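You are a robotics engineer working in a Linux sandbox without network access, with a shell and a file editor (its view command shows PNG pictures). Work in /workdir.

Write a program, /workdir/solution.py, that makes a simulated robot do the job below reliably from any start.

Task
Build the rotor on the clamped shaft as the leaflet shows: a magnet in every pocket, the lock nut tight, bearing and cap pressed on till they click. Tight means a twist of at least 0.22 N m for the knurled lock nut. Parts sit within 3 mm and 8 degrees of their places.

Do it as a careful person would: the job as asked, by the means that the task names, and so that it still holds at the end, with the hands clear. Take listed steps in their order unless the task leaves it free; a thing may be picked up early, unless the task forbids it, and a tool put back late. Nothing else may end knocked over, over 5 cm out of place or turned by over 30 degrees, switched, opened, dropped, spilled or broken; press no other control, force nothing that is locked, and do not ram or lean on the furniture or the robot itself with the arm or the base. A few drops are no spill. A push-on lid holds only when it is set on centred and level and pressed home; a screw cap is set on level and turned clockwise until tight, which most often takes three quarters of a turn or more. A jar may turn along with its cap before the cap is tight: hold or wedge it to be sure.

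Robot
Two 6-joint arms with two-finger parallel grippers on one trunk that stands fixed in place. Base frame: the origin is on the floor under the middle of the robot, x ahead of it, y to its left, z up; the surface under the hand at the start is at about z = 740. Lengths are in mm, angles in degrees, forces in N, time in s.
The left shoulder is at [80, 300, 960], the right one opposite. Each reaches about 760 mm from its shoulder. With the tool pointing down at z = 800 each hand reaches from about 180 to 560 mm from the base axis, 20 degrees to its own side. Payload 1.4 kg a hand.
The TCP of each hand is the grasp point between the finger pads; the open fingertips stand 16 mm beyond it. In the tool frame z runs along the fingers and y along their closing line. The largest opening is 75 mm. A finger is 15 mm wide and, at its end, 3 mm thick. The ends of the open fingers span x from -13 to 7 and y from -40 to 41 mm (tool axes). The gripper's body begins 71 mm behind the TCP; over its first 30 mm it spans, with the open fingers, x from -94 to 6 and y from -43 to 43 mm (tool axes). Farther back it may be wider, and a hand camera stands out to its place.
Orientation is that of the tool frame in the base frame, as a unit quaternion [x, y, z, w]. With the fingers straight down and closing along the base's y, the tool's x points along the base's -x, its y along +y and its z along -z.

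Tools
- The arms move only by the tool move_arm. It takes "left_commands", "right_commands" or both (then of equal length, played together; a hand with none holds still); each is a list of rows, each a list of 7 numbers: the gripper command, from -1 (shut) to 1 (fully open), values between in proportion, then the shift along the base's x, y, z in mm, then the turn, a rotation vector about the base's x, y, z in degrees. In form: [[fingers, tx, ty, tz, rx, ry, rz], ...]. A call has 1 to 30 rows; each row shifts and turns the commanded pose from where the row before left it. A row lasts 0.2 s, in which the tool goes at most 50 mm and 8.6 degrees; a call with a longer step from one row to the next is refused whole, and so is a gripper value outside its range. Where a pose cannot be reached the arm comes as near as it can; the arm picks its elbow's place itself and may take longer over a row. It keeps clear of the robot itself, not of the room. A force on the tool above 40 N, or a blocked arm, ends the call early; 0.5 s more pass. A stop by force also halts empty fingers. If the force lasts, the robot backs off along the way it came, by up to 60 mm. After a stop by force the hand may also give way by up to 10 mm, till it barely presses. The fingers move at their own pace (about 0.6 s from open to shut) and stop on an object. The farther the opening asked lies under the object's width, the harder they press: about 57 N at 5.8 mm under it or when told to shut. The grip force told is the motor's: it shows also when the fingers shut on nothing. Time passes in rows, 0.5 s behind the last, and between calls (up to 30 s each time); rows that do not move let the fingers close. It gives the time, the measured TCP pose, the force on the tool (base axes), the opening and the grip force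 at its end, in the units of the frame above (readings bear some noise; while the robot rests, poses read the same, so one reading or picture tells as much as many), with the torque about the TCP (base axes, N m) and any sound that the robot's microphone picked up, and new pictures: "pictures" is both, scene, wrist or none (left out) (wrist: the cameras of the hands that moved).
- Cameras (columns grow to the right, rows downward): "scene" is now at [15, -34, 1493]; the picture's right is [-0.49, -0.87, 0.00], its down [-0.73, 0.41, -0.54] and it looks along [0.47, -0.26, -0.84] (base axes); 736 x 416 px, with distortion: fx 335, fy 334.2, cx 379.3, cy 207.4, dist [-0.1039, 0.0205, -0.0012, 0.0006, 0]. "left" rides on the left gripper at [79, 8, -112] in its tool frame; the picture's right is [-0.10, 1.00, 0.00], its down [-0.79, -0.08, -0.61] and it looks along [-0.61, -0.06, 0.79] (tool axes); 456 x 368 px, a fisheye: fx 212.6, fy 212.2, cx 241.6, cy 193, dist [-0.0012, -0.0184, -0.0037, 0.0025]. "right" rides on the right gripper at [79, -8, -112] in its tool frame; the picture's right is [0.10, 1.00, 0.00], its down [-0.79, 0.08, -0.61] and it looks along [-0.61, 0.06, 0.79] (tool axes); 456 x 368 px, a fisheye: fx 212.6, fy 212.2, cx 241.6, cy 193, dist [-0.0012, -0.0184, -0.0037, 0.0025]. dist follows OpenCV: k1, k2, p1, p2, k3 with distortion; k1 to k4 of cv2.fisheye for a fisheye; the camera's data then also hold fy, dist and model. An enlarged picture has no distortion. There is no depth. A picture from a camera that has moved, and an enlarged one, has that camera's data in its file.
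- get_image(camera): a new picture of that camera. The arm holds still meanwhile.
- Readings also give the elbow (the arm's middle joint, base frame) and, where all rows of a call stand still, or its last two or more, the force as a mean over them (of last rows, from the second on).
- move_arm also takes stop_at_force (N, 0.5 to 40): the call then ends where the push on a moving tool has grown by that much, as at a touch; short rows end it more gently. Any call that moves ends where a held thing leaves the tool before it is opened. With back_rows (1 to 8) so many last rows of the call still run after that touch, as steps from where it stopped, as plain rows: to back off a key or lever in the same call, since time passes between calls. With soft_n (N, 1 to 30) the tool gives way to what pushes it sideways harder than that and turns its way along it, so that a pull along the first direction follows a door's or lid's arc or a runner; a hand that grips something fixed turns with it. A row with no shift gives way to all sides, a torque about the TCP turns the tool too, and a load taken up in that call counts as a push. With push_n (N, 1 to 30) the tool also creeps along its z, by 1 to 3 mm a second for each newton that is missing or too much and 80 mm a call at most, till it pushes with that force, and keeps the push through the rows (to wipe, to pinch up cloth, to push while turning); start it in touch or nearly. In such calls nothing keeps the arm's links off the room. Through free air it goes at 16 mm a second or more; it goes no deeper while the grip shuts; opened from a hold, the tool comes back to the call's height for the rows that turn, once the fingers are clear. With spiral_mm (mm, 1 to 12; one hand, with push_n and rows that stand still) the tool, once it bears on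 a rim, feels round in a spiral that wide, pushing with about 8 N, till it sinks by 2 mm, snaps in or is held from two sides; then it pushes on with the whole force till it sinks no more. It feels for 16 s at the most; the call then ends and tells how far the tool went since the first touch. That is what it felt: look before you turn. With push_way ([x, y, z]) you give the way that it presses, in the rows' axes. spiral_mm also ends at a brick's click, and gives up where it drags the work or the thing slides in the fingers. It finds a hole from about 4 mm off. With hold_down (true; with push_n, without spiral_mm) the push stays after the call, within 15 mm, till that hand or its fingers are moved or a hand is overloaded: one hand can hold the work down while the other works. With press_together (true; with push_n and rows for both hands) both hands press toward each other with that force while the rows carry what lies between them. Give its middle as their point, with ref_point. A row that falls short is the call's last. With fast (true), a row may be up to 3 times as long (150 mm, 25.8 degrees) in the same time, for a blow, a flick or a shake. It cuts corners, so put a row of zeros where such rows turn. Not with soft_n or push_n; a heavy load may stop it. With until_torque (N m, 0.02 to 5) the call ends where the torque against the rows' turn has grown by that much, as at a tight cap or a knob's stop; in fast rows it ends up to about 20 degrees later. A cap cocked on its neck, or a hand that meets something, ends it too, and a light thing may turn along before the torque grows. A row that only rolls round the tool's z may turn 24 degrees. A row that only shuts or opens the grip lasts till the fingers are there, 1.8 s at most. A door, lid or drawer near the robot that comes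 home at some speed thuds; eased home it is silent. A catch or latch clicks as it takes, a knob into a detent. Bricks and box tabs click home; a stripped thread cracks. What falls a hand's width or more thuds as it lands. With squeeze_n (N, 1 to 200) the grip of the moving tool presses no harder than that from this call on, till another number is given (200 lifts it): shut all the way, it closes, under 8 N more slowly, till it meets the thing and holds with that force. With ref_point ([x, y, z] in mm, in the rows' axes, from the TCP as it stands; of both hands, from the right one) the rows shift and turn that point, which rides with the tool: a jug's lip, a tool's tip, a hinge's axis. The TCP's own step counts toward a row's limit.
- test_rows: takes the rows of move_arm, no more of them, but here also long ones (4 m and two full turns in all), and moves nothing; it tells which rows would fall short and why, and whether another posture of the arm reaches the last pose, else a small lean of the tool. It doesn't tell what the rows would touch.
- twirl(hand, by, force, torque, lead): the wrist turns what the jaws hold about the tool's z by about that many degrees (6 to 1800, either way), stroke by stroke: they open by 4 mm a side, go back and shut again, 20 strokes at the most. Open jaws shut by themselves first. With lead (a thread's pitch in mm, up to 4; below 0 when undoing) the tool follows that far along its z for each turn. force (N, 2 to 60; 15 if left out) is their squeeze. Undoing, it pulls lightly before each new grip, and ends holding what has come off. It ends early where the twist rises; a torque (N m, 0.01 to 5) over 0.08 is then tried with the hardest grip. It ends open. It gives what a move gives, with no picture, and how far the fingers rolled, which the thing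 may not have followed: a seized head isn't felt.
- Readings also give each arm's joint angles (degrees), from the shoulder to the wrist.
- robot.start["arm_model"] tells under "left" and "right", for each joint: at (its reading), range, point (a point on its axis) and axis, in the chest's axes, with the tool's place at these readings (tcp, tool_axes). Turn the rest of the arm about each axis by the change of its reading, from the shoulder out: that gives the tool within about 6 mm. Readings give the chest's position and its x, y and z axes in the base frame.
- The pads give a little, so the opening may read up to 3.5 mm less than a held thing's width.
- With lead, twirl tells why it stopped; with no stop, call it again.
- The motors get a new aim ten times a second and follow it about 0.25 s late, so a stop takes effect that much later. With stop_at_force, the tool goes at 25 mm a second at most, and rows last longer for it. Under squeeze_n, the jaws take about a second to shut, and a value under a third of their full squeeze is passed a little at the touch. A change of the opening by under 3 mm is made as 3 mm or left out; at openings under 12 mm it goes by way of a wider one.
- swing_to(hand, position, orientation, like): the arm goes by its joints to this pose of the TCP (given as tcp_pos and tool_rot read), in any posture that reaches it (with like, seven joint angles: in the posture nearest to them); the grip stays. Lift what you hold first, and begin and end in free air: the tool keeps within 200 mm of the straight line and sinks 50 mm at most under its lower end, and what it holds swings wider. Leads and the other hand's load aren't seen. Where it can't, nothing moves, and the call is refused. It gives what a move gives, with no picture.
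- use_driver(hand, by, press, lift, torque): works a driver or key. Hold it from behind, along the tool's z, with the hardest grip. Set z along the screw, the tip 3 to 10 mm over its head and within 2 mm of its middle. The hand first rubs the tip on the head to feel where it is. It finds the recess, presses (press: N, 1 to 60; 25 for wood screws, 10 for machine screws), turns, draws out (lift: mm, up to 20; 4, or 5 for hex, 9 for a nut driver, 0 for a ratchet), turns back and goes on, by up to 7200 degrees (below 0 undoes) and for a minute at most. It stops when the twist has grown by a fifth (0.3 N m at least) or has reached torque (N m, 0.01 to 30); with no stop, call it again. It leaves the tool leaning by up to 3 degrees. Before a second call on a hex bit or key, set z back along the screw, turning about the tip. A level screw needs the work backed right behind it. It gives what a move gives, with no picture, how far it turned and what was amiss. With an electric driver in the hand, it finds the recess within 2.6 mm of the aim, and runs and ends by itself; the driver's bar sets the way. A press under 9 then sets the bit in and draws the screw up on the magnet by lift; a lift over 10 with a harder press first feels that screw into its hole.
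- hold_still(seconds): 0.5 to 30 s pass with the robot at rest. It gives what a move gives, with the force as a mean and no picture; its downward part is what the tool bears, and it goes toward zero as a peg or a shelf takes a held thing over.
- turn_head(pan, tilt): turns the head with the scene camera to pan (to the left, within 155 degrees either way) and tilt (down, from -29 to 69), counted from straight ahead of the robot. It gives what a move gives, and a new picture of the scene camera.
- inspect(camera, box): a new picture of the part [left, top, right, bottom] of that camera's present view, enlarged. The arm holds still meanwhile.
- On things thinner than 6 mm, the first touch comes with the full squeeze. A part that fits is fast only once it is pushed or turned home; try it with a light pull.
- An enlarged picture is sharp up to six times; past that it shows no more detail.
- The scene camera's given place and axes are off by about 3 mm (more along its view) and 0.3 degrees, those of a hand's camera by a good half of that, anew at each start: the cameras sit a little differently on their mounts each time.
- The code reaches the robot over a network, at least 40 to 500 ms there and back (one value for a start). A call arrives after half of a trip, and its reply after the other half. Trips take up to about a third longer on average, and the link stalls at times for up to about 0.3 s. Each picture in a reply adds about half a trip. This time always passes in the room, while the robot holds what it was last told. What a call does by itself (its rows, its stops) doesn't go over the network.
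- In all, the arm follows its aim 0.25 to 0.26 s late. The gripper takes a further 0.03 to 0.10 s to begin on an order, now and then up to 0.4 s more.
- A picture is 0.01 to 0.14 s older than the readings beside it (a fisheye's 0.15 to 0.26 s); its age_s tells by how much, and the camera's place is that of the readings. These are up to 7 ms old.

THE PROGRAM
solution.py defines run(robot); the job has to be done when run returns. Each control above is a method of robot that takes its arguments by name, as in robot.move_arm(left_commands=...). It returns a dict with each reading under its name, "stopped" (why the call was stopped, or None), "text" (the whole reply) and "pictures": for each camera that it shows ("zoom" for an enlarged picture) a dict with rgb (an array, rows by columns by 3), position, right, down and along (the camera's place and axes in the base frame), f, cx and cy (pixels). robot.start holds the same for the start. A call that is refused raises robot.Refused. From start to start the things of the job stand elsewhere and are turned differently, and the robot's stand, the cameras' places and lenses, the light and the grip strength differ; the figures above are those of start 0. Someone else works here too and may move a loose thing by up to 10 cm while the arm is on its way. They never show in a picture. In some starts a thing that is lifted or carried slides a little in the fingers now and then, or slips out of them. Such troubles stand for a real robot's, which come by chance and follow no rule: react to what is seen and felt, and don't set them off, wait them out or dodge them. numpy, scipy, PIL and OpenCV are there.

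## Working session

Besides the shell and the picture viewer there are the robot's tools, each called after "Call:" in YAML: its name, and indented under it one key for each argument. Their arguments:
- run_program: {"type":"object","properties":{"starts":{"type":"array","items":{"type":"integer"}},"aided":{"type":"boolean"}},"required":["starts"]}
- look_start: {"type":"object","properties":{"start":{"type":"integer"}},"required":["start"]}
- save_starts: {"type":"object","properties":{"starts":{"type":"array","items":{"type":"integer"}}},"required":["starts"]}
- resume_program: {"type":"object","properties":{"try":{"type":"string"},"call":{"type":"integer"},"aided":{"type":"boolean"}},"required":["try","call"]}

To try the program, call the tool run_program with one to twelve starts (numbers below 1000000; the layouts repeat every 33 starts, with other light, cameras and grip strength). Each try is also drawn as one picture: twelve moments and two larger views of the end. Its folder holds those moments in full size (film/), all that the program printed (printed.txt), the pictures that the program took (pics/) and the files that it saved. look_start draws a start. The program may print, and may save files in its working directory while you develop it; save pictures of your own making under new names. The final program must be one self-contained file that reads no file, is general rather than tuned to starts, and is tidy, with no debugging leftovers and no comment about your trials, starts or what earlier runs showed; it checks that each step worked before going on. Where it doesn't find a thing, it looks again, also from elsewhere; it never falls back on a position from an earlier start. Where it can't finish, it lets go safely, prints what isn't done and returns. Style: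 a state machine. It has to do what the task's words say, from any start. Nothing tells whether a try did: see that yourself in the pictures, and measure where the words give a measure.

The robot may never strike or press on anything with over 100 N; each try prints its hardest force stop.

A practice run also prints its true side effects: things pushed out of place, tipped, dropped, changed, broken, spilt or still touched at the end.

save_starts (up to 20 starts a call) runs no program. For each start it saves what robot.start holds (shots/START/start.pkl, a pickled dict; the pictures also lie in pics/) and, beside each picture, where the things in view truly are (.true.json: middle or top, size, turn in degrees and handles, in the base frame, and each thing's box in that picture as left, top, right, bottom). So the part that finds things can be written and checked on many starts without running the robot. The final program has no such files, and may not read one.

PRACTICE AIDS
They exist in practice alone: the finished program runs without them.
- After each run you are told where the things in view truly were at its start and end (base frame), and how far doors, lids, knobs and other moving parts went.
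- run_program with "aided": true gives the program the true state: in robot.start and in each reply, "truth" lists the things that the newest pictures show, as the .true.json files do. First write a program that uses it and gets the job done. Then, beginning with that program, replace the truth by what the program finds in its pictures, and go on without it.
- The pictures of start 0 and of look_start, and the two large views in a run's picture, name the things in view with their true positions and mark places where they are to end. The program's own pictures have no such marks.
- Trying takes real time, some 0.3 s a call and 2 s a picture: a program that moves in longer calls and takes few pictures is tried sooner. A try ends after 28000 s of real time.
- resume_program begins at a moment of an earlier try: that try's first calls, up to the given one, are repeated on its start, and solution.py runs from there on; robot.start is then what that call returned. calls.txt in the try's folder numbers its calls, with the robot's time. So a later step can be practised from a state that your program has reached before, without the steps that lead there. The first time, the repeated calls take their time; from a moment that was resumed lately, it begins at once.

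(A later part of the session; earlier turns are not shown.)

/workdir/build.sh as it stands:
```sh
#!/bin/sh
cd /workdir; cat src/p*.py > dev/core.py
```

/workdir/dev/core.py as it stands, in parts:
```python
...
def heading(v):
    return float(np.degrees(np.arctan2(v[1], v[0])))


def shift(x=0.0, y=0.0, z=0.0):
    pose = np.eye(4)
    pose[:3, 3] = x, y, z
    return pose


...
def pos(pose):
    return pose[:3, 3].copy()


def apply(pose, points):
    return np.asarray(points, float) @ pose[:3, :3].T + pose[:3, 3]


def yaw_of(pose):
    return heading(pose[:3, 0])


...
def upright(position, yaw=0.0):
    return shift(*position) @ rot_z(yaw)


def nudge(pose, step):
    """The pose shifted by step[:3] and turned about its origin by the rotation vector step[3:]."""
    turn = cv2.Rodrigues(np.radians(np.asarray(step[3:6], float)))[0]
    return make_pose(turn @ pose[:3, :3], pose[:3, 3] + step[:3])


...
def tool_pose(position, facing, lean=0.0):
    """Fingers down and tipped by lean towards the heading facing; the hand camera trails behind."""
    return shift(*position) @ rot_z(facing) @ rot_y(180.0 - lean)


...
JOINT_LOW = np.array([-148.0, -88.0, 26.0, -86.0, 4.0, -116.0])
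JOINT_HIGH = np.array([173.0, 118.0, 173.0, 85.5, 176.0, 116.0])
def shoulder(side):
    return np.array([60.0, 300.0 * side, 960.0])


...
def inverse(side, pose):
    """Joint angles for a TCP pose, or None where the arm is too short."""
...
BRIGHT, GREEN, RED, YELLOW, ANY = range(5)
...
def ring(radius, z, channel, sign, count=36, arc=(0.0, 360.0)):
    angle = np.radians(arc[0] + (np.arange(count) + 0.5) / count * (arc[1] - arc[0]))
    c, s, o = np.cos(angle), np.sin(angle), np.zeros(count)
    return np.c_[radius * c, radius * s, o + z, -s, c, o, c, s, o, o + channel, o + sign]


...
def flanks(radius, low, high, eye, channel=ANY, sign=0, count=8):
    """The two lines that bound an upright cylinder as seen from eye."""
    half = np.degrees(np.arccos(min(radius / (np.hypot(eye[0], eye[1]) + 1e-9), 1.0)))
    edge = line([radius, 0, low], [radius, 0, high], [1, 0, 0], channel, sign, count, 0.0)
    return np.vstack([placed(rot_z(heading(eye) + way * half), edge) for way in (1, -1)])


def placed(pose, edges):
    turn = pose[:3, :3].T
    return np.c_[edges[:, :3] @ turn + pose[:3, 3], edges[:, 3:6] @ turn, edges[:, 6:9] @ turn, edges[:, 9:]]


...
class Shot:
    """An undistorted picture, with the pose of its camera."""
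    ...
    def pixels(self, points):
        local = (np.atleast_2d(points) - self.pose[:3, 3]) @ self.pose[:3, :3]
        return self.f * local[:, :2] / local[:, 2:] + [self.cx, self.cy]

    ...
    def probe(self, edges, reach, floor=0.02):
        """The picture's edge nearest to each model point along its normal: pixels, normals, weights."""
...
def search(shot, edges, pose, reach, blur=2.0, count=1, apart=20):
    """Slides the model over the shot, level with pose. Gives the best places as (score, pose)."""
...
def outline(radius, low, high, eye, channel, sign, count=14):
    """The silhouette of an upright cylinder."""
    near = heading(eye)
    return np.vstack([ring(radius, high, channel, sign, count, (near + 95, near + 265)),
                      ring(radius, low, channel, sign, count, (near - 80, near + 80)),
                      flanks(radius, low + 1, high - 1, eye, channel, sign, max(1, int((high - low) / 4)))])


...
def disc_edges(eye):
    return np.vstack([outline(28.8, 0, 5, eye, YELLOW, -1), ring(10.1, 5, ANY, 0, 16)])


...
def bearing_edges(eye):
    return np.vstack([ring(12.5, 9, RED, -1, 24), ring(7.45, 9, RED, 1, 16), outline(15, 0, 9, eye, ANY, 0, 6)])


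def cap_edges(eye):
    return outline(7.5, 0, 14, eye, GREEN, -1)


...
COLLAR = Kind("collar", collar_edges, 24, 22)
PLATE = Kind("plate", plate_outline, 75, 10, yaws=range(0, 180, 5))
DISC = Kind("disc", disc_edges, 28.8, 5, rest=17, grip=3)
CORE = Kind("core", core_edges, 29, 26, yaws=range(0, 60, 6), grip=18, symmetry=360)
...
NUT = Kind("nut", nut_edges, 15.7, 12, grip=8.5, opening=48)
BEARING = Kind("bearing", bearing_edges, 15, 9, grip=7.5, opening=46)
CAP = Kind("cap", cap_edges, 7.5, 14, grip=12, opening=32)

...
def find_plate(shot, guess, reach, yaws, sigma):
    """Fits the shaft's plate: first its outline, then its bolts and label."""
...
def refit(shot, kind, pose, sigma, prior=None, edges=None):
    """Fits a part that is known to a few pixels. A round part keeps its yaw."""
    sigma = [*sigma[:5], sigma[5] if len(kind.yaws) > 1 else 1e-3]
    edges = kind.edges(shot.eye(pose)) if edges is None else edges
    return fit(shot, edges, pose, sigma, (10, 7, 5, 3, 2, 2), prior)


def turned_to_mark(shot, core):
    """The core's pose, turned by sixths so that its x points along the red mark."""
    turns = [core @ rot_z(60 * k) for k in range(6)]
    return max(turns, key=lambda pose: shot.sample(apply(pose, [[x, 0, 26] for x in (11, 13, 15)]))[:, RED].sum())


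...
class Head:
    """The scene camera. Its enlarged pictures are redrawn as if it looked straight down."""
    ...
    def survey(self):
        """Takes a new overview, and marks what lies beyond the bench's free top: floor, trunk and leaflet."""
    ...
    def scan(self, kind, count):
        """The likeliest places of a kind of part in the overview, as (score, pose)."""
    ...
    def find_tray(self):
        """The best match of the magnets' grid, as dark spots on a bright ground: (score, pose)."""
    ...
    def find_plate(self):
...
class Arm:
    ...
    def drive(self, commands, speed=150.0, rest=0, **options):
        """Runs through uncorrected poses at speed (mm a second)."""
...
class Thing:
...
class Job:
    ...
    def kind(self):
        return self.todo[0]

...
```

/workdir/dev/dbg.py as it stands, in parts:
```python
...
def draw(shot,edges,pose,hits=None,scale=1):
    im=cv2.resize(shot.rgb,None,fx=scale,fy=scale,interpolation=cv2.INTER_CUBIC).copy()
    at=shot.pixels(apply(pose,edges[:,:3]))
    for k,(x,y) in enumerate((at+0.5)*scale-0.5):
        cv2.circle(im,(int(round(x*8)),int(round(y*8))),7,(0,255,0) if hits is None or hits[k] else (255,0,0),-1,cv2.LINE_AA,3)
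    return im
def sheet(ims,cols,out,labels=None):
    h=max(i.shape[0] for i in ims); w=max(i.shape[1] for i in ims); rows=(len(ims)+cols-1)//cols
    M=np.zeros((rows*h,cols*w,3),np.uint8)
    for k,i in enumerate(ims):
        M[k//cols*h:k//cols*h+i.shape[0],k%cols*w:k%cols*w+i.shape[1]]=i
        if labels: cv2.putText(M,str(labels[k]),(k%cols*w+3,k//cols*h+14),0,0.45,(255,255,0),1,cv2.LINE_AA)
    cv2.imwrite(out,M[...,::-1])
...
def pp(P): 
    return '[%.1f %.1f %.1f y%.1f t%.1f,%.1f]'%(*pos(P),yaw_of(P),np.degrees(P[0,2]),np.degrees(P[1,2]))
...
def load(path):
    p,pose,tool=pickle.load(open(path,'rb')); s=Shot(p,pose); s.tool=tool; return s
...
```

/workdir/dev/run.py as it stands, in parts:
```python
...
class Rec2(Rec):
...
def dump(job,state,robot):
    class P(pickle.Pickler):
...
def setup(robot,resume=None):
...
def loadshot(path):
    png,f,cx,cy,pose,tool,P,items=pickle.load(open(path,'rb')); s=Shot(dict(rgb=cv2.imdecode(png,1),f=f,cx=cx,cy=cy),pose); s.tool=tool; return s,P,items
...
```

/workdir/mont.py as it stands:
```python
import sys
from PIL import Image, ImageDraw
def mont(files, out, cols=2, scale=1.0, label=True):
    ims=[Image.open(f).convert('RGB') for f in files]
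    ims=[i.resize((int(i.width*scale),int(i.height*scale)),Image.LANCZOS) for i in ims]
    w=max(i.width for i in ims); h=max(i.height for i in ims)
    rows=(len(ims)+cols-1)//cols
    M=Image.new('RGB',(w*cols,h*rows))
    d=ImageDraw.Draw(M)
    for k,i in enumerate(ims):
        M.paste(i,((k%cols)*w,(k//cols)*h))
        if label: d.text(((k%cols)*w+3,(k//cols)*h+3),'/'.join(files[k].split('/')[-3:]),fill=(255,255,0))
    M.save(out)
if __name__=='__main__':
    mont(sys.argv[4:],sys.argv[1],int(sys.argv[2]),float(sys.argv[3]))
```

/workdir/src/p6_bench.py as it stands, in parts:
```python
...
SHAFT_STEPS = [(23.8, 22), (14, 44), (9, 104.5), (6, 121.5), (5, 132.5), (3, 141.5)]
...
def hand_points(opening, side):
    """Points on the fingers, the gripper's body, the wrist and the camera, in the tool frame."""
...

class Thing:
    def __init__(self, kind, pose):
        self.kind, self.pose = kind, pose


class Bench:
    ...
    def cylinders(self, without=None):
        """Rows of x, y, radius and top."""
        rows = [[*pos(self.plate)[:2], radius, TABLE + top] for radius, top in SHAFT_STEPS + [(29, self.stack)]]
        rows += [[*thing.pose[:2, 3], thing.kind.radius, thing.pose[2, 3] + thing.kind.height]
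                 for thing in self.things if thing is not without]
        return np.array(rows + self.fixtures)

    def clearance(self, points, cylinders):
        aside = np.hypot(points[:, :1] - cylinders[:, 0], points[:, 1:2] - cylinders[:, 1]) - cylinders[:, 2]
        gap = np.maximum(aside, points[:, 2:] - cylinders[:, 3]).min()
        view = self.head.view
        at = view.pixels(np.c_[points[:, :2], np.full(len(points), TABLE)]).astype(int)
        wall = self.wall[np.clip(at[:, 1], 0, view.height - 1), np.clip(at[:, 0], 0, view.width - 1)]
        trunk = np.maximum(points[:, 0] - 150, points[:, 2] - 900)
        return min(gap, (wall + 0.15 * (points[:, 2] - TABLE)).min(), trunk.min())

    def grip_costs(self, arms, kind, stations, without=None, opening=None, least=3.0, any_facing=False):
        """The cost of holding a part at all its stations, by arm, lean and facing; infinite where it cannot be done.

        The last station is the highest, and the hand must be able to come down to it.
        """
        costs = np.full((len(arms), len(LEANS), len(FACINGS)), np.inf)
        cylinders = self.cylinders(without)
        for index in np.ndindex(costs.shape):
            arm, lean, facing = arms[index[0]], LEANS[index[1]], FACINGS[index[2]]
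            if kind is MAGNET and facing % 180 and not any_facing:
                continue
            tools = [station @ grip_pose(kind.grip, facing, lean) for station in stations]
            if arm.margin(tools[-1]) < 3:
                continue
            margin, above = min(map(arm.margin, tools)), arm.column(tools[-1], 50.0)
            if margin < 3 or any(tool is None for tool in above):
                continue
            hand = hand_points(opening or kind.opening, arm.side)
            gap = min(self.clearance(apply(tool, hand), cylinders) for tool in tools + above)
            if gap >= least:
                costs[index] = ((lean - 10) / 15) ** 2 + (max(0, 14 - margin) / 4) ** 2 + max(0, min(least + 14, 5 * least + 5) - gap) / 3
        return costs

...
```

View /tmp/m.png

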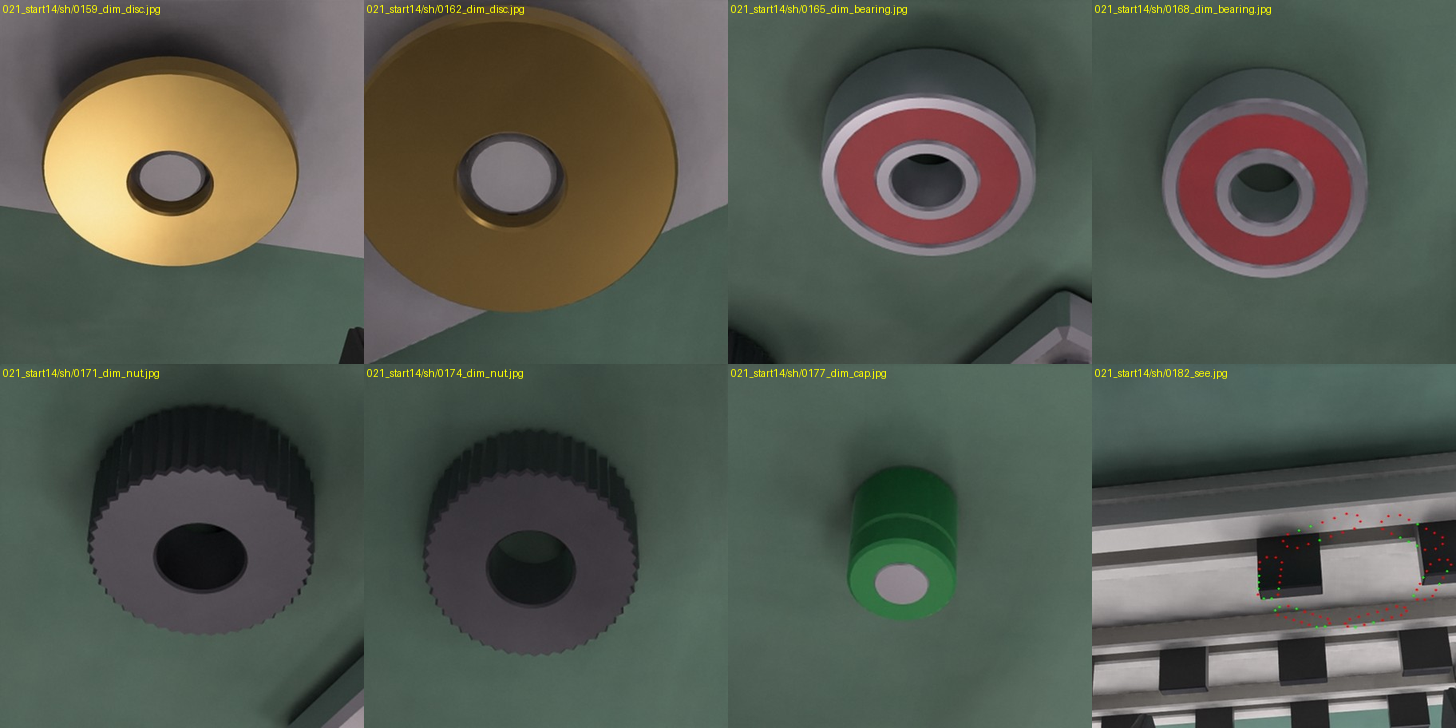

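```bash
cd /workdir; cat > dev/t_dim.py <<'E'
import sys; sys.path.insert(0,'/workdir/dev')
from run import *
def dims(name,P,model,x0,names,reach=(10,7,5,3,2,2)):
    s,_,it=loadshot('/workdir/runs/021_start14/sh/'+name+'.pk'); x0=np.array(x0,float)
    eye=s.eye(P); P=search(s,model(eye,*x0),P,60,2.5)[0][1]
    v=np.r_[0,0,0,0,x0]
    def E(v): 
        Q=P@nudge(np.eye(4),np.r_[v[0],v[1],0,v[2],v[3],0]); return Q,model(s.eye(P),*v[4:])
    for r in reach:
        Q,e=E(v); f,n,w=s.probe(placed(Q,e),r)
        def res(u):
            Q,e=E(u); return np.r_[((s.pixels(apply(Q,e[:,:3]))-f)*n).sum(1)*w,u[2:4]/.4,(u[4:]-x0)/3]
        v=least_squares(res,v,loss='cauchy',f_scale=max(.7,.3*r)).x
    Q,e=E(v); print(name,pp(Q),dict(zip(names.split(),v[4:].round(2).tolist())))
    f,n,w=s.probe(placed(Q,e),2); hits=(w>0)&(abs(((s.pixels(apply(Q,e[:,:3]))-f)*n).sum(1))<1.3)
    return draw(s,e,Q,hits)
def far(r,z,eye,ch,sg,n=18): h=heading(eye); return ring(r,z,ch,sg,n,(h+100,h+260))
def near(r,z,eye,ch,sg,n=18): h=heading(eye); return ring(r,z,ch,sg,n,(h-75,h+75))
ims=[]
for n in('0159_dim_disc','0162_dim_disc'):
    ims.append(dims(n,upright([451,-360.8,756.5]),lambda e,R,rt,rb,zl:np.vstack([ring(rt,5,ANY,0,36),near(R,zl,e,ANY,0),ring(rb,5,ANY,0,24)]),[28.9,28.1,10.1,0.5],'R rtop rbore zlow'))
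for n in('0165_dim_bearing','0168_dim_bearing'):
    ims.append(dims(n,upright([391.7,-121.7,740]),lambda e,R,r1,r2,h,zl:np.vstack([ring(r1,h,RED,-1,36),ring(r2,h,RED,1,24),near(R,zl,e,ANY,0),flanks(R,2,7,e,ANY,0,4),far(R,h-.5,e,ANY,0)]),[15,12.5,7.45,9,.5],'R r1 r2 h zl'))
for n in('0171_dim_nut','0174_dim_nut'):
    ims.append(dims(n,upright([465.1,-125.7,740]),lambda e,R,rb,h:np.vstack([ring(rb,h,BRIGHT,1,24),near(R,0,e,BRIGHT,1),flanks(R,2,10,e,BRIGHT,1,6),far(R,h,e,GREEN,1),near(R,h,e,BRIGHT,-1)]),[15.7,6.55,12],'R rb h'))
ims.append(dims('0177_dim_cap',upright([591.9,-196,740]),lambda e,R,rd,h,rt:np.vstack([ring(rd,h,GREEN,1,24),near(R,0,e,GREEN,-1),flanks(R,2,13,e,GREEN,-1,6),far(R,h-.7,e,GREEN,-1),near(rt,h,e,BRIGHT,-1)]),[7.5,3.8,16,7],'R rdot h rt'))
sheet(ims,4,'/tmp/m.png')
E
python3 dev/t_dim.py; python3 - <<'E'
import json,glob
for f in glob.glob('/workdir/shots/*/pics/*.true.json'):
    for t in json.load(open(f)) if isinstance(json.load(open(f)),list) else json.load(open(f)).get('things',[]):
        if any(w in str(t) for w in('cap','nut','bearing')): print(f[15:22],str(t)[:200])
E
```

```text
0159_dim_disc [445.8 -361.1 756.5 y-0.0 t0.0,0.6] {'R': 28.62, 'rtop': 28.11, 'rbore': 9.78, 'zlow': 0.46}
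0162_dim_disc [445.6 -362.1 756.5 y-0.0 t0.3,0.8] {'R': 28.39, 'rtop': 28.47, 'rbore': 9.18, 'zlow': 1.0}
0165_dim_bearing [388.5 -122.3 740.0 y-0.0 t-1.2,-0.7] {'R': 15.17, 'r1': 12.42, 'r2': 7.36, 'h': 8.4, 'zl': 0.38}
0168_dim_bearing [388.7 -123.2 740.0 y0.0 t-0.9,0.3] {'R': 15.04, 'r1': 12.48, 'r2': 7.35, 'h': 8.48, 'zl': 0.55}
0171_dim_nut [460.8 -127.0 740.0 y-0.0 t0.6,0.6] {'R': 15.49, 'rb': 6.61, 'h': 12.22}
0174_dim_nut [462.4 -126.7 740.0 y0.0 t1.5,-0.2] {'R': 15.94, 'rb': 6.46, 'h': 10.66}
0177_dim_cap [590.1 -197.8 740.0 y0.0 t-0.9,0.0] {'R': 7.85, 'rdot': 3.99, 'h': 14.76, 'rt': 7.42}
10/pics {'name': 'knurled lock nut', 'centre': [541.0, 395.0, 746.0], 'size': [31.0, 31.0, 12.0], 'yaw': -25.0, 'tilt': 0, 'foot_top_z': [740.0, 752.0], 'box': [372, 139, 382, 146]}
10/pics {'name': 'red-sealed bearing', 'centre': [350.0, 244.0, 744.0], 'size': [29.0, 29.0, 9.0], 'yaw': -97.0, 'tilt': 0, 'foot_top_z': [740.0, 749.0], 'box': [379, 205, 391, 216]}
10/pics {'name': 'knurled lock nut', 'centre': [541.0, 395.0, 746.0], 'size': [31.0, 31.0, 12.0], 'yaw': -25.0, 'tilt': 0, 'foot_top_z': [740.0, 752.0], 'box': [459, 210, 467, 221]}
10/pics {'name': 'red-sealed bearing', 'centre': [350.0, 244.0, 744.0], 'size': [29.0, 29.0, 9.0], 'yaw': -97.0, 'tilt': 0, 'foot_top_z': [740.0, 749.0], 'box': [471, 152, 473, 158]}
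10/pics {'name': 'knurled lock nut', 'centre': [541.0, 395.0, 746.0], 'size': [31.0, 31.0, 12.0], 'yaw': -25.0, 'tilt': 0, 'foot_top_z': [740.0, 752.0]}
10/pics {'name': 'red-sealed bearing', 'centre': [350.0, 244.0, 744.0], 'size': [29.0, 29.0, 9.0], 'yaw': -97.0, 'tilt': 0, 'foot_top_z': [740.0, 749.0], 'box': [177, 75, 205, 102]}
```

View /tmp/m.png

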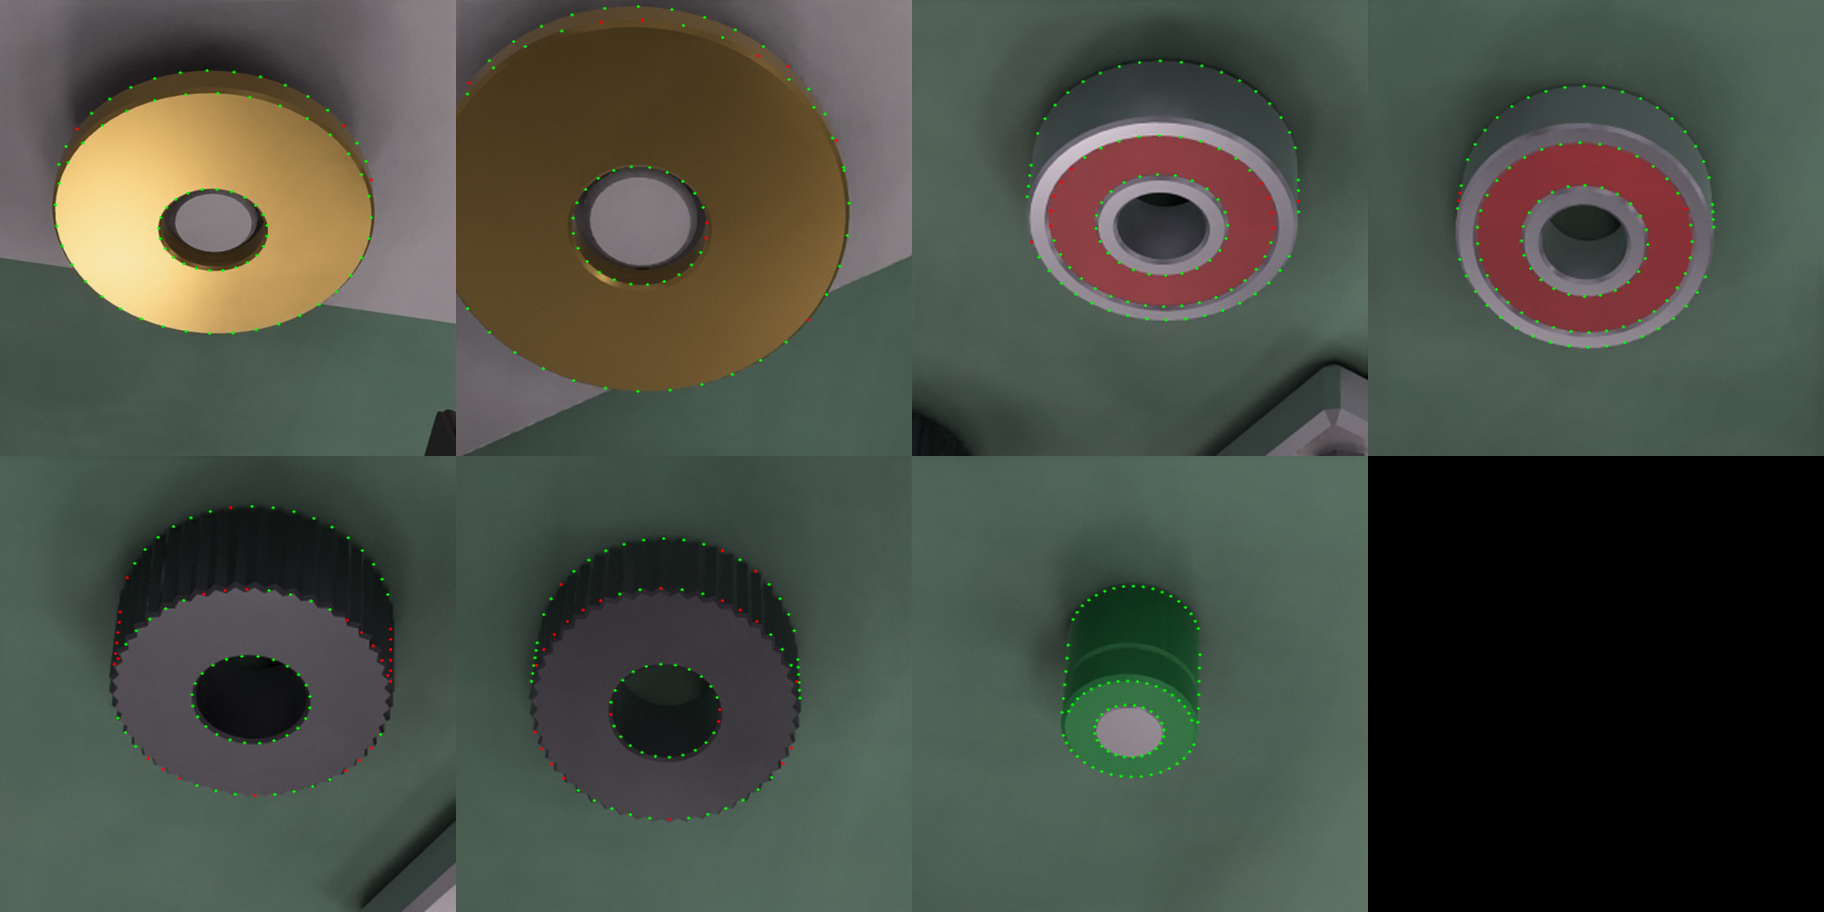

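```bash
cd /workdir; python3 - <<'E'
import re
p='src/p3_parts.py'; s=open(p).read()
s=s.replace("outline(28.8, 0, 5, eye, YELLOW, -1), ring(10.1, 5, ANY, 0, 16)","outline(28.5, 0.4, 4.6, eye, YELLOW, -1), ring(9.7, 5, ANY, 0, 16)")
s=s.replace("ring(12.5, 9, RED, -1, 24), ring(7.45, 9, RED, 1, 16), outline(15, 0, 9, eye, ANY, 0, 6)","ring(12.4, 8.5, RED, -1, 24), ring(7.35, 8.5, RED, 1, 16),\n                      outline(15, 0.5, 8.5, eye, ANY, 0, 6)")
s=s.replace("return outline(7.5, 0, 14, eye, GREEN, -1)","return np.vstack([outline(7.95, 0, 14.3, eye, GREEN, -1), ring(4, 15, GREEN, 1, 12)])")
s=s.replace('disc_edges, 28.8,','disc_edges, 28.5,').replace('cap_edges, 7.5, 14, grip=12','cap_edges, 8, 15, grip=12')
open(p,'w').write(s)
E
./build.sh; cat > dev/t_d2.py <<'E'
import sys,glob; sys.path.insert(0,'/workdir/dev')
from run import *
import core
for f in ['021_start14/sh/0159_dim_disc','021_start14/sh/0162_dim_disc','020_start14/sh/0055_see','020_start14/sh/0058_see','020_start14/sh/0064_held']:
    s,P,it=loadshot('/workdir/runs/'+f+'.pk')
    if P is None: P=upright([446,-361,756.5])
    o=[]
    for ch,sg in((YELLOW,-1),(ANY,0)):
        e=s.eye(P); E=np.vstack([outline(28.5,.4,4.6,e,ch,sg),ring(9.7,5,ANY,0,16)])
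        Q=search(s,DISC.edges(e),P,40,2.5)[0][1]
        m=refit(s,DISC,Q,[5,5,3,.5,.5,5],edges=E); o.append(pp(m.pose)+' %.2f'%m.share)
    print(f[-13:],*o)
E
python3 dev/t_d2.py
cat > solution.py <<'E'
import sys; sys.path.insert(0,'/workdir/dev')
from run import *
def run(robot):
    robot,job,state,note=setup(robot,'020_start14/154')
    job.todo=[CORE,DISC,NUT,BEARING,CAP]
    job.bench.things.append(Thing(CAP,upright([591.9,-196,740])))
    try:
        drive(robot,job,job.choose,note,lambda j,s:s.__name__=='start_nut')
    except Exception: print(traceback.format_exc()[-700:])
E
```

```text
0159_dim_disc [445.4 -361.1 756.9 y0.0 t-0.3,0.5] 0.93 [445.5 -361.0 756.8 y0.0 t-0.0,0.3] 0.96
0162_dim_disc [445.8 -362.4 756.3 y-0.0 t0.1,0.3] 0.67 [445.6 -362.2 756.9 y0.0 t0.3,-0.0] 0.72
4/sh/0055_see [469.4 -270.0 756.5 y0.0 t-0.3,0.4] 0.89 [468.9 -268.3 754.4 y-0.0 t-0.0,0.3] 0.65
4/sh/0058_see [468.8 -270.2 756.9 y0.0 t-0.1,0.2] 0.96 [468.8 -270.3 757.1 y0.0 t-0.1,0.4] 0.96
/sh/0064_held [464.1 -270.9 915.6 y-0.2 t1.0,0.7] 0.87 [464.1 -271.1 915.9 y-0.2 t1.1,0.6] 0.91
```

Call:
resume_program:
  try: "020_start14"
  call: 154

```text
start 14: the program ran to its end; ended at 295 s after 9 calls; force stops 0; side effects: none; picture: runs/022_start14/film.png
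truly, at the start (base frame, mm): balance disc middle [474.0, -272.0, 759.0], turned -103.0 degrees; rotor core middle [535.0, -18.0, 753.0], turned 0.0 degrees; magnet block middle [333.0, 241.0, 759.0], turned -70.0 degrees; magnet block middle [349.0, 198.0, 759.0], turned -70.0 degrees; magnet block middle [365.0, 155.0, 759.0], turned -70.0 degrees; magnet block middle [380.0, 112.0, 759.0], turned -70.0 degrees; magnet block middle [385.0, 260.0, 759.0], turned -70.0 degrees; magnet block middle [401.0, 217.0, 759.0], turned -70.0 degrees; balance disc middle [452.0, -364.0, 759.0], turned -103.0 degrees; rotor core middle [313.0, -73.0, 753.0], turned -149.0 degrees; magnet block middle [416.0, 174.0, 759.0], turned -70.0 degrees; magnet block middle [432.0, 130.0, 759.0], turned -70.0 degrees; magnet block middle [437.0, 279.0, 759.0], turned -70.0 degrees; magnet block middle [452.0, 236.0, 759.0], turned -70.0 degrees; magnet block middle [468.0, 193.0, 759.0], turned -70.0 degrees; magnet block middle [484.0, 149.0, 759.0], turned -70.0 degrees
truly, at the end (base frame, mm): rotor core middle [535.0, -18.0, 753.0], turned 0.0 degrees; magnet block middle [333.0, 241.0, 759.0], turned -70.0 degrees; magnet block middle [348.0, 198.0, 759.0], turned -70.0 degrees; magnet block middle [384.0, 260.0, 759.0], turned -70.0 degrees; magnet block middle [400.0, 217.0, 759.0], turned -70.0 degrees; balance disc middle [452.0, -364.0, 759.0], turned -103.0 degrees; rotor core middle [455.0, -30.0, 802.0], turned -88.0 degrees; magnet block middle [431.0, 130.0, 759.0], turned -70.0 degrees; magnet block middle [436.0, 279.0, 759.0], turned -70.0 degrees; magnet block middle [452.0, 235.0, 759.0], turned -70.0 degrees; magnet block middle [483.0, 149.0, 759.0],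 turned -70.0 degrees; knurled lock nut middle [466.0, -129.0, 746.0], turned -17.0 degrees; red-sealed bearing middle [393.0, -125.0, 744.0], turned -83.0 degrees; encoder cap middle [593.0, -199.0, 747.0], turned 79.0 degrees; leaflet middle [766.0, -15.0, 873.0], turned -86.0 degrees; magnet holder middle [408.0, 195.0, 747.0], turned -70.0 degrees
Traceback (most recent call last):
  File "solution.py", line 8, in run
    drive(robot,job,job.choose,note,lambda j,s:s.__name__=='start_nut')
    ~~~~~^^^^^^^^^^^^^^^^^^^^^^^^^^^^^^^^^^^^^^^^^^^^^^^^^^^^^^^^^^^^^^
  File "/workdir/dev/run.py", line 58, in drive
    state=job.step(state) if hasattr(job,'step') else state()
                                                      ~~~~~^^
  File "/workdir/dev/core.py", line 1047, in pick
    raise Setback("the %s is not where it was" % kind.name)
core.Setback: the core is not where it was
```

```bash
cd /workdir; cat runs/022_start14/notes.txt | cut -c1-150
```

```text
154 == choose 5
154 plan core 6.98 left 30 90 90 [534.8 -15.1 740.0 y-90.0 t0.0,-0.1] None None
154 == pick 5
160 see core 0.55 [534.2 -15.2 739.8 y-89.8 t-0.0,0.2]
163 see core 0.09 [544.4 -18.8 738.7 y-156.2 t0.0,-0.0]
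```

```bash
cd /workdir; python3 mont.py /tmp/m.png 2 0.9 runs/022_start14/sh/*.jpg
```

```text
(no output)
```

View /tmp/m.png

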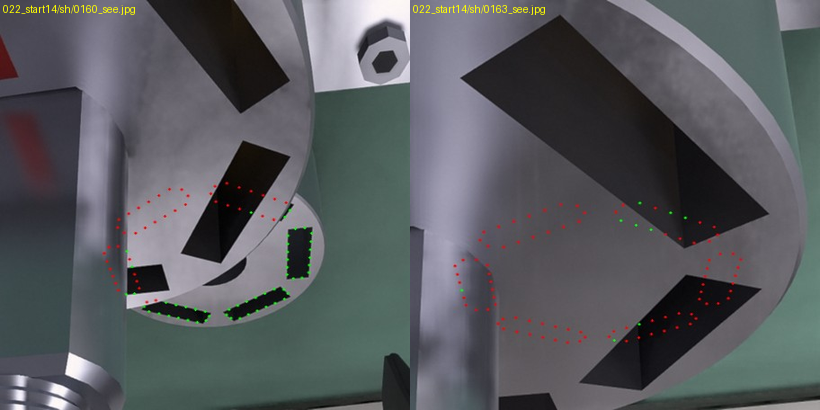

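```bash
cd /workdir; python3 - <<'E'
p='src/p6_bench.py'; s=open(p).read()
s=s.replace('''    def grip_costs(self''','''    def in_sight(self, eye, kind, pose):
        """Whether the shaft and what is on it leave the view of a part free."""
        rim = apply(pose, ring(0.8 * kind.radius, kind.height, ANY, 0, 6)[:, :3])
        rays = np.vstack([np.linspace(eye, point, 24) for point in rim])
        return gap_between(rays, self.cylinders()[:len(SHAFT_STEPS) + 1]) > 0

    def grip_costs(self''')
s=s.replace('''        aside = np.hypot(points[:, :1] - cylinders[:, 0], points[:, 1:2] - cylinders[:, 1]) - cylinders[:, 2]
        gap = np.maximum(aside, points[:, 2:] - cylinders[:, 3]).min()
''','''        gap = gap_between(points, cylinders)
''')
s=s.replace('''class Thing:''','''def gap_between(points, cylinders):
    aside = np.hypot(points[:, :1] - cylinders[:, 0], points[:, 1:2] - cylinders[:, 1]) - cylinders[:, 2]
    return np.maximum(aside, points[:, 2:] - cylinders[:, 3]).min()


class Thing:''')
s=s.replace('''            hand = hand_points(opening''','''            if without and not all(self.in_sight(pos(tool @ arm.mount), kind, stations[0]) for tool in tools):
                continue
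            hand = hand_points(opening''')
open(p,'w').write(s)
E
./build.sh
```

```text
(no output)
```

Call:
resume_program:
  try: "020_start14"
  call: 154

```text
start 14: the program ran to its end; ended at 263 s after 0 calls; force stops 0; side effects: none; picture: runs/023_start14/film.png
truly, at the start (base frame, mm): balance disc middle [474.0, -272.0, 759.0], turned -103.0 degrees; rotor core middle [535.0, -18.0, 753.0], turned 0.0 degrees; magnet block middle [333.0, 241.0, 759.0], turned -70.0 degrees; magnet block middle [349.0, 198.0, 759.0], turned -70.0 degrees; magnet block middle [365.0, 155.0, 759.0], turned -70.0 degrees; magnet block middle [380.0, 112.0, 759.0], turned -70.0 degrees; magnet block middle [385.0, 260.0, 759.0], turned -70.0 degrees; magnet block middle [401.0, 217.0, 759.0], turned -70.0 degrees; balance disc middle [452.0, -364.0, 759.0], turned -103.0 degrees; rotor core middle [313.0, -73.0, 753.0], turned -149.0 degrees; magnet block middle [416.0, 174.0, 759.0], turned -70.0 degrees; magnet block middle [432.0, 130.0, 759.0], turned -70.0 degrees; magnet block middle [437.0, 279.0, 759.0], turned -70.0 degrees; magnet block middle [452.0, 236.0, 759.0], turned -70.0 degrees; magnet block middle [468.0, 193.0, 759.0], turned -70.0 degrees; magnet block middle [484.0, 149.0, 759.0], turned -70.0 degrees
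truly, at the end (base frame, mm): balance disc middle [455.0, -30.0, 787.0], turned 168.0 degrees; rotor core middle [535.0, -18.0, 753.0], turned 0.0 degrees; magnet block middle [333.0, 241.0, 759.0], turned -70.0 degrees; magnet block middle [348.0, 198.0, 759.0], turned -70.0 degrees; magnet block middle [444.0, -50.0, 802.0], turned -27.0 degrees; magnet block middle [433.0, -31.0, 802.0], turned -88.0 degrees; magnet block middle [384.0, 260.0, 759.0], turned -70.0 degrees; magnet block middle [400.0, 217.0, 759.0], turned -70.0 degrees; rotor core middle [455.0, -30.0, 802.0], turned -88.0 degrees; magnet block middle [416.0, 174.0, 759.0], turned -70.0 degrees; magnet block middle [431.0, 130.0, 759.0], turned -70.0 degrees; magnet block middle [436.0, 279.0, 759.0], turned -70.0 degrees; magnet block middle [452.0, 235.0, 759.0], turned -70.0 degrees; magnet block middle [467.0, 192.0, 759.0], turned -70.0 degrees; magnet block middle [483.0, 149.0, 759.0], turned -70.0 degrees; knurled lock nut middle [466.0, -129.0, 746.0], turned -17.0 degrees
Traceback (most recent call last):
  File "solution.py", line 8, in run
    drive(robot,job,job.choose,note,lambda j,s:s.__name__=='start_nut')
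    ~~~~~^^^^^^^^^^^^^^^^^^^^^^^^^^^^^^^^^^^^^^^^^^^^^^^^^^^^^^^^^^^^^^
  File "/workdir/dev/run.py", line 58, in drive
    state=job.step(state) if hasattr(job,'step') else state()
                                                      ~~~~~^^
  File "/workdir/dev/core.py", line 1043, in choose
    raise Setback("no way to reach the " + kind.name)
core.Setback: no way to reach the core
```

```bash
cd /workdir; cat runs/023_start14/notes.txt | cut -c1-150
```

```text
154 == choose 5
154 plan core inf left -10 0 0 [534.8 -15.1 740.0 y-90.0 t0.0,-0.1] None None
```

```bash
cd /workdir; cat dev/t_ov2.py; cat > dev/mk_lay.py <<'E'
import sys,glob; sys.path.insert(0,'/workdir/dev')
from run import *
import core
from multiprocessing import Pool
def one(d):
    n=int(d.split('start')[1].split('/')[0]); o=pickle.load(open(d,'rb'))
    print(type(o),[type(x) for x in o] if isinstance(o,(tuple,list)) else o.keys() if isinstance(o,dict) else vars(o).keys())
one(glob.glob('runs/008_start0/ov.pkl')[0])
E
python3 dev/mk_lay.py; nproc; python3 - <<'E'
import sys; sys.path.insert(0,'/workdir/dev')
from core import *
for z in (750,800,850,900):
  print(z,[(l,max([r for r in range(200,900,5) if (q:=inverse(1,tool_pose([60+r,300,z],0,l)@shift(z=-10))) is not None and min((q-JOINT_LOW).min(),(JOINT_HIGH-q).min())>3],default=0)) for l in range(0,61,10)])
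for off in (0,30,60,90):
  print('off',off,[(l,max([r for r in range(200,900,5) if (q:=inverse(1,tool_pose([60+r,300,755],off,l)@shift(z=-10))) is not None and min((q-JOINT_LOW).min(),(JOINT_HIGH-q).min())>3],default=0)) for l in range(0,61,10)])
E
```

```text
import sys,pickle,glob,time; sys.path.insert(0,'/workdir/dev')
from dbg import *
ims=[]
for f in sorted(glob.glob('runs/00[89]_*/ov.pkl')):
    s=Shot(*pickle.load(open(f,'rb'))); print(f[5:-7],end=' ')
    H=Head(None); H.overview=lambda:s; H.survey(); t=time.time()
    im=s.rgb.copy(); im[H.beyond]//=2
    for k,n,m in ((COLLAR,2,1),(DISC,3,2),(NUT,3,1),(BEARING,2,1),(CAP,2,1),(MAGNET,15,12)):
        c=H.scan(k,n)
        print(k.name,' '.join('%d'%(100*a) for a,_ in (c if k is not MAGNET else c[:1]+c[10:])),end=' | ')
        if k is COLLAR: p=pos(c[0][1]); print('dist %d %d'%tuple(np.linalg.norm((p-shoulder(a))[:2]) for a in (1,-1)),end=' | ')
        for _,P in c[:m]: cv2.circle(im,tuple(s.pixels(apply(P,[0,0,k.height/2]))[0].astype(int).tolist()),int(k.radius+8),(255,0,0) if k is MAGNET else (255,255,0),3)
    print('%.0fs'%(time.time()-t)); ims.append(cv2.resize(im,None,fx=.36,fy=.36,interpolation=cv2.INTER_AREA))
sheet(ims,3,'/tmp/m.png')
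<class 'tuple'> [<class 'dict'>, <class 'numpy.ndarray'>]
2
750 [(0, 485), (10, 525), (20, 570), (30, 615), (40, 655), (50, 690), (60, 720)]
800 [(0, 475), (10, 520), (20, 565), (30, 610), (40, 655), (50, 690), (60, 725)]
850 [(0, 465), (10, 510), (20, 555), (30, 600), (40, 645), (50, 685), (60, 720)]
900 [(0, 430), (10, 490), (20, 535), (30, 585), (40, 630), (50, 675), (60, 715)]
off 0 [(0, 485), (10, 525), (20, 570), (30, 615), (40, 655), (50, 690), (60, 720)]
off 30 [(0, 490), (10, 525), (20, 565), (30, 605), (40, 640), (50, 670), (60, 700)]
off 60 [(0, 505), (10, 525), (20, 550), (30, 570), (40, 585), (50, 605), (60, 620)]
off 90 [(0, 525), (10, 525), (20, 525), (30, 520), (40, 515), (50, 500), (60, 0)]
```

```bash
cd /workdir; cat > dev/mk_lay.py <<'E'
import sys,glob; sys.path.insert(0,'/workdir/dev')
from run import *
import core
from multiprocessing import Pool
def one(d):
    n=int(d.split('start')[1].split('/')[0]); s=Shot(*pickle.load(open(d,'rb')))
    H=Head(None); H.overview=lambda:s; H.survey(); H.close_up=lambda p,r:s
    c=H.scan(COLLAR,1)[0][1]
    m=find_plate(s,c,6,PLATE.yaws,[5,5,.3,.1,.1,5]); plate=m.pose
    # label side faces the robot
    things=[]
    for kind,w in ((CORE,2),(DISC,2),(BEARING,1),(CAP,1),(NUT,1)):
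        k=0
        for sc,P in H.scan(kind,w+3):
            if k<w and min(np.hypot(*(pos(P)-pos(o))[:2]) for o in [plate]+[t[1] for t in things])>32:
                if kind is CORE: P=turned_to_mark(s,refit(s,CORE,P,[3,3,.1,.1,.1,5]).pose)
                things.append((kind.name,P)); k+=1
    tray=H.find_tray()[1]
    pickle.dump((d,plate,things,tray),open('/workdir/dev/lay/%d.pkl'%n,'wb'))
    dd=lambda P:'%d,%d(%d)'%(*pos(P)[:2],min(np.hypot(*(pos(P)-shoulder(a))[:2]) for a in(1,-1)))
    return n,'%d plate %s y%d | '%(n,dd(plate),yaw_of(plate))+' '.join(k[:2]+' '+dd(P) for k,P in things)+' tray '+dd(tray)+' y%d'%yaw_of(tray)
os.makedirs('/workdir/dev/lay',exist_ok=True)
for n,l in sorted(Pool(2).map(one,glob.glob('/workdir/runs/00[89]_*/ov.pkl'))): print(l)
E
python3 dev/mk_lay.py
```

```text
0 plate 508,-80(499) y179 | co 560,26(570) co 619,-529(605) di 653,-312(593) di 627,-402(576) be 560,-388(508) ca 343,-130(330) nu 457,-580(486) tray 405,136(382) y8
1 plate 402,-120(386) y179 | co 241,-296(181) co 362,-298(302) di 496,-388(444) di 492,-293(432) be 384,-545(407) ca 599,-553(595) nu 620,-327(560) tray 454,113(436) y8
2 plate 457,-31(479) y179 | co 628,-417(580) co 264,-183(235) di 522,-219(469) di 521,-315(461) be 528,-372(474) ca 520,-488(498) nu 500,-441(463) tray 503,217(450) y152
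3 plate 463,-132(437) y-179 | co 717,-493(685) co 267,-384(224) di 530,-321(471) di 530,-416(484) be 635,-427(589) ca 617,-282(557) nu 545,-145(509) tray 376,43(407) y158
4 plate 455,-35(475) y-179 | co 527,-375(473) co 449,-556(466) di 486,-177(443) di 489,-273(429) be 372,-127(357) ca 205,-165(198) nu 656,-237(599) tray 558,181(511) y150
5 plate 454,-82(450) y-179 | co 313,-112(315) co 390,-433(356) di 521,-269(462) di 521,-364(466) be 269,-268(211) ca 598,-400(547) nu 530,-504(513) tray 442,86(438) y10
6 plate 450,-82(447) y179 | co 588,-2(606) co 335,-486(332) di 527,-292(467) di 536,-388(484) be 241,-318(182) ca 616,-294(556) nu 590,-132(555) tray 425,168(388) y18
7 plate 459,70(461) y179 | co 598,-74(583) co 562,78(549) di 447,-208(397) di 421,-116(405) be 381,-368(329) ca 509,-435(470) nu 506,-274(447) tray 556,244(499) y22
8 plate 502,-35(515) y-179 | co 380,-21(424) co 361,-205(316) di 616,-270(557) di 574,-184(527) be 324,-475(317) ca 626,-386(572) nu 272,-281(212) tray 407,176(368) y158
9 plate 454,72(455) y179 | co 622,-84(602) co 639,-187(589) di 492,-129(464) di 492,-225(438) be 476,-47(487) ca 266,-208(225) nu 598,44(595) tray 489,318(430) y22
10 plate 446,332(388) y-134 | co 582,213(529) co 452,117(432) di 649,258(591) di 719,193(667) be 348,241(294) ca 719,96(690) nu 538,389(487) tray 237,391(199) y24
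14 plate 454,-26(480) y179 | co 313,-69(342) co 534,-15(553) di 473,-269(414) di 452,-360(396) be 392,-121(377) ca 593,-196(543) nu 465,-125(441) tray 405,197(360) y20
```

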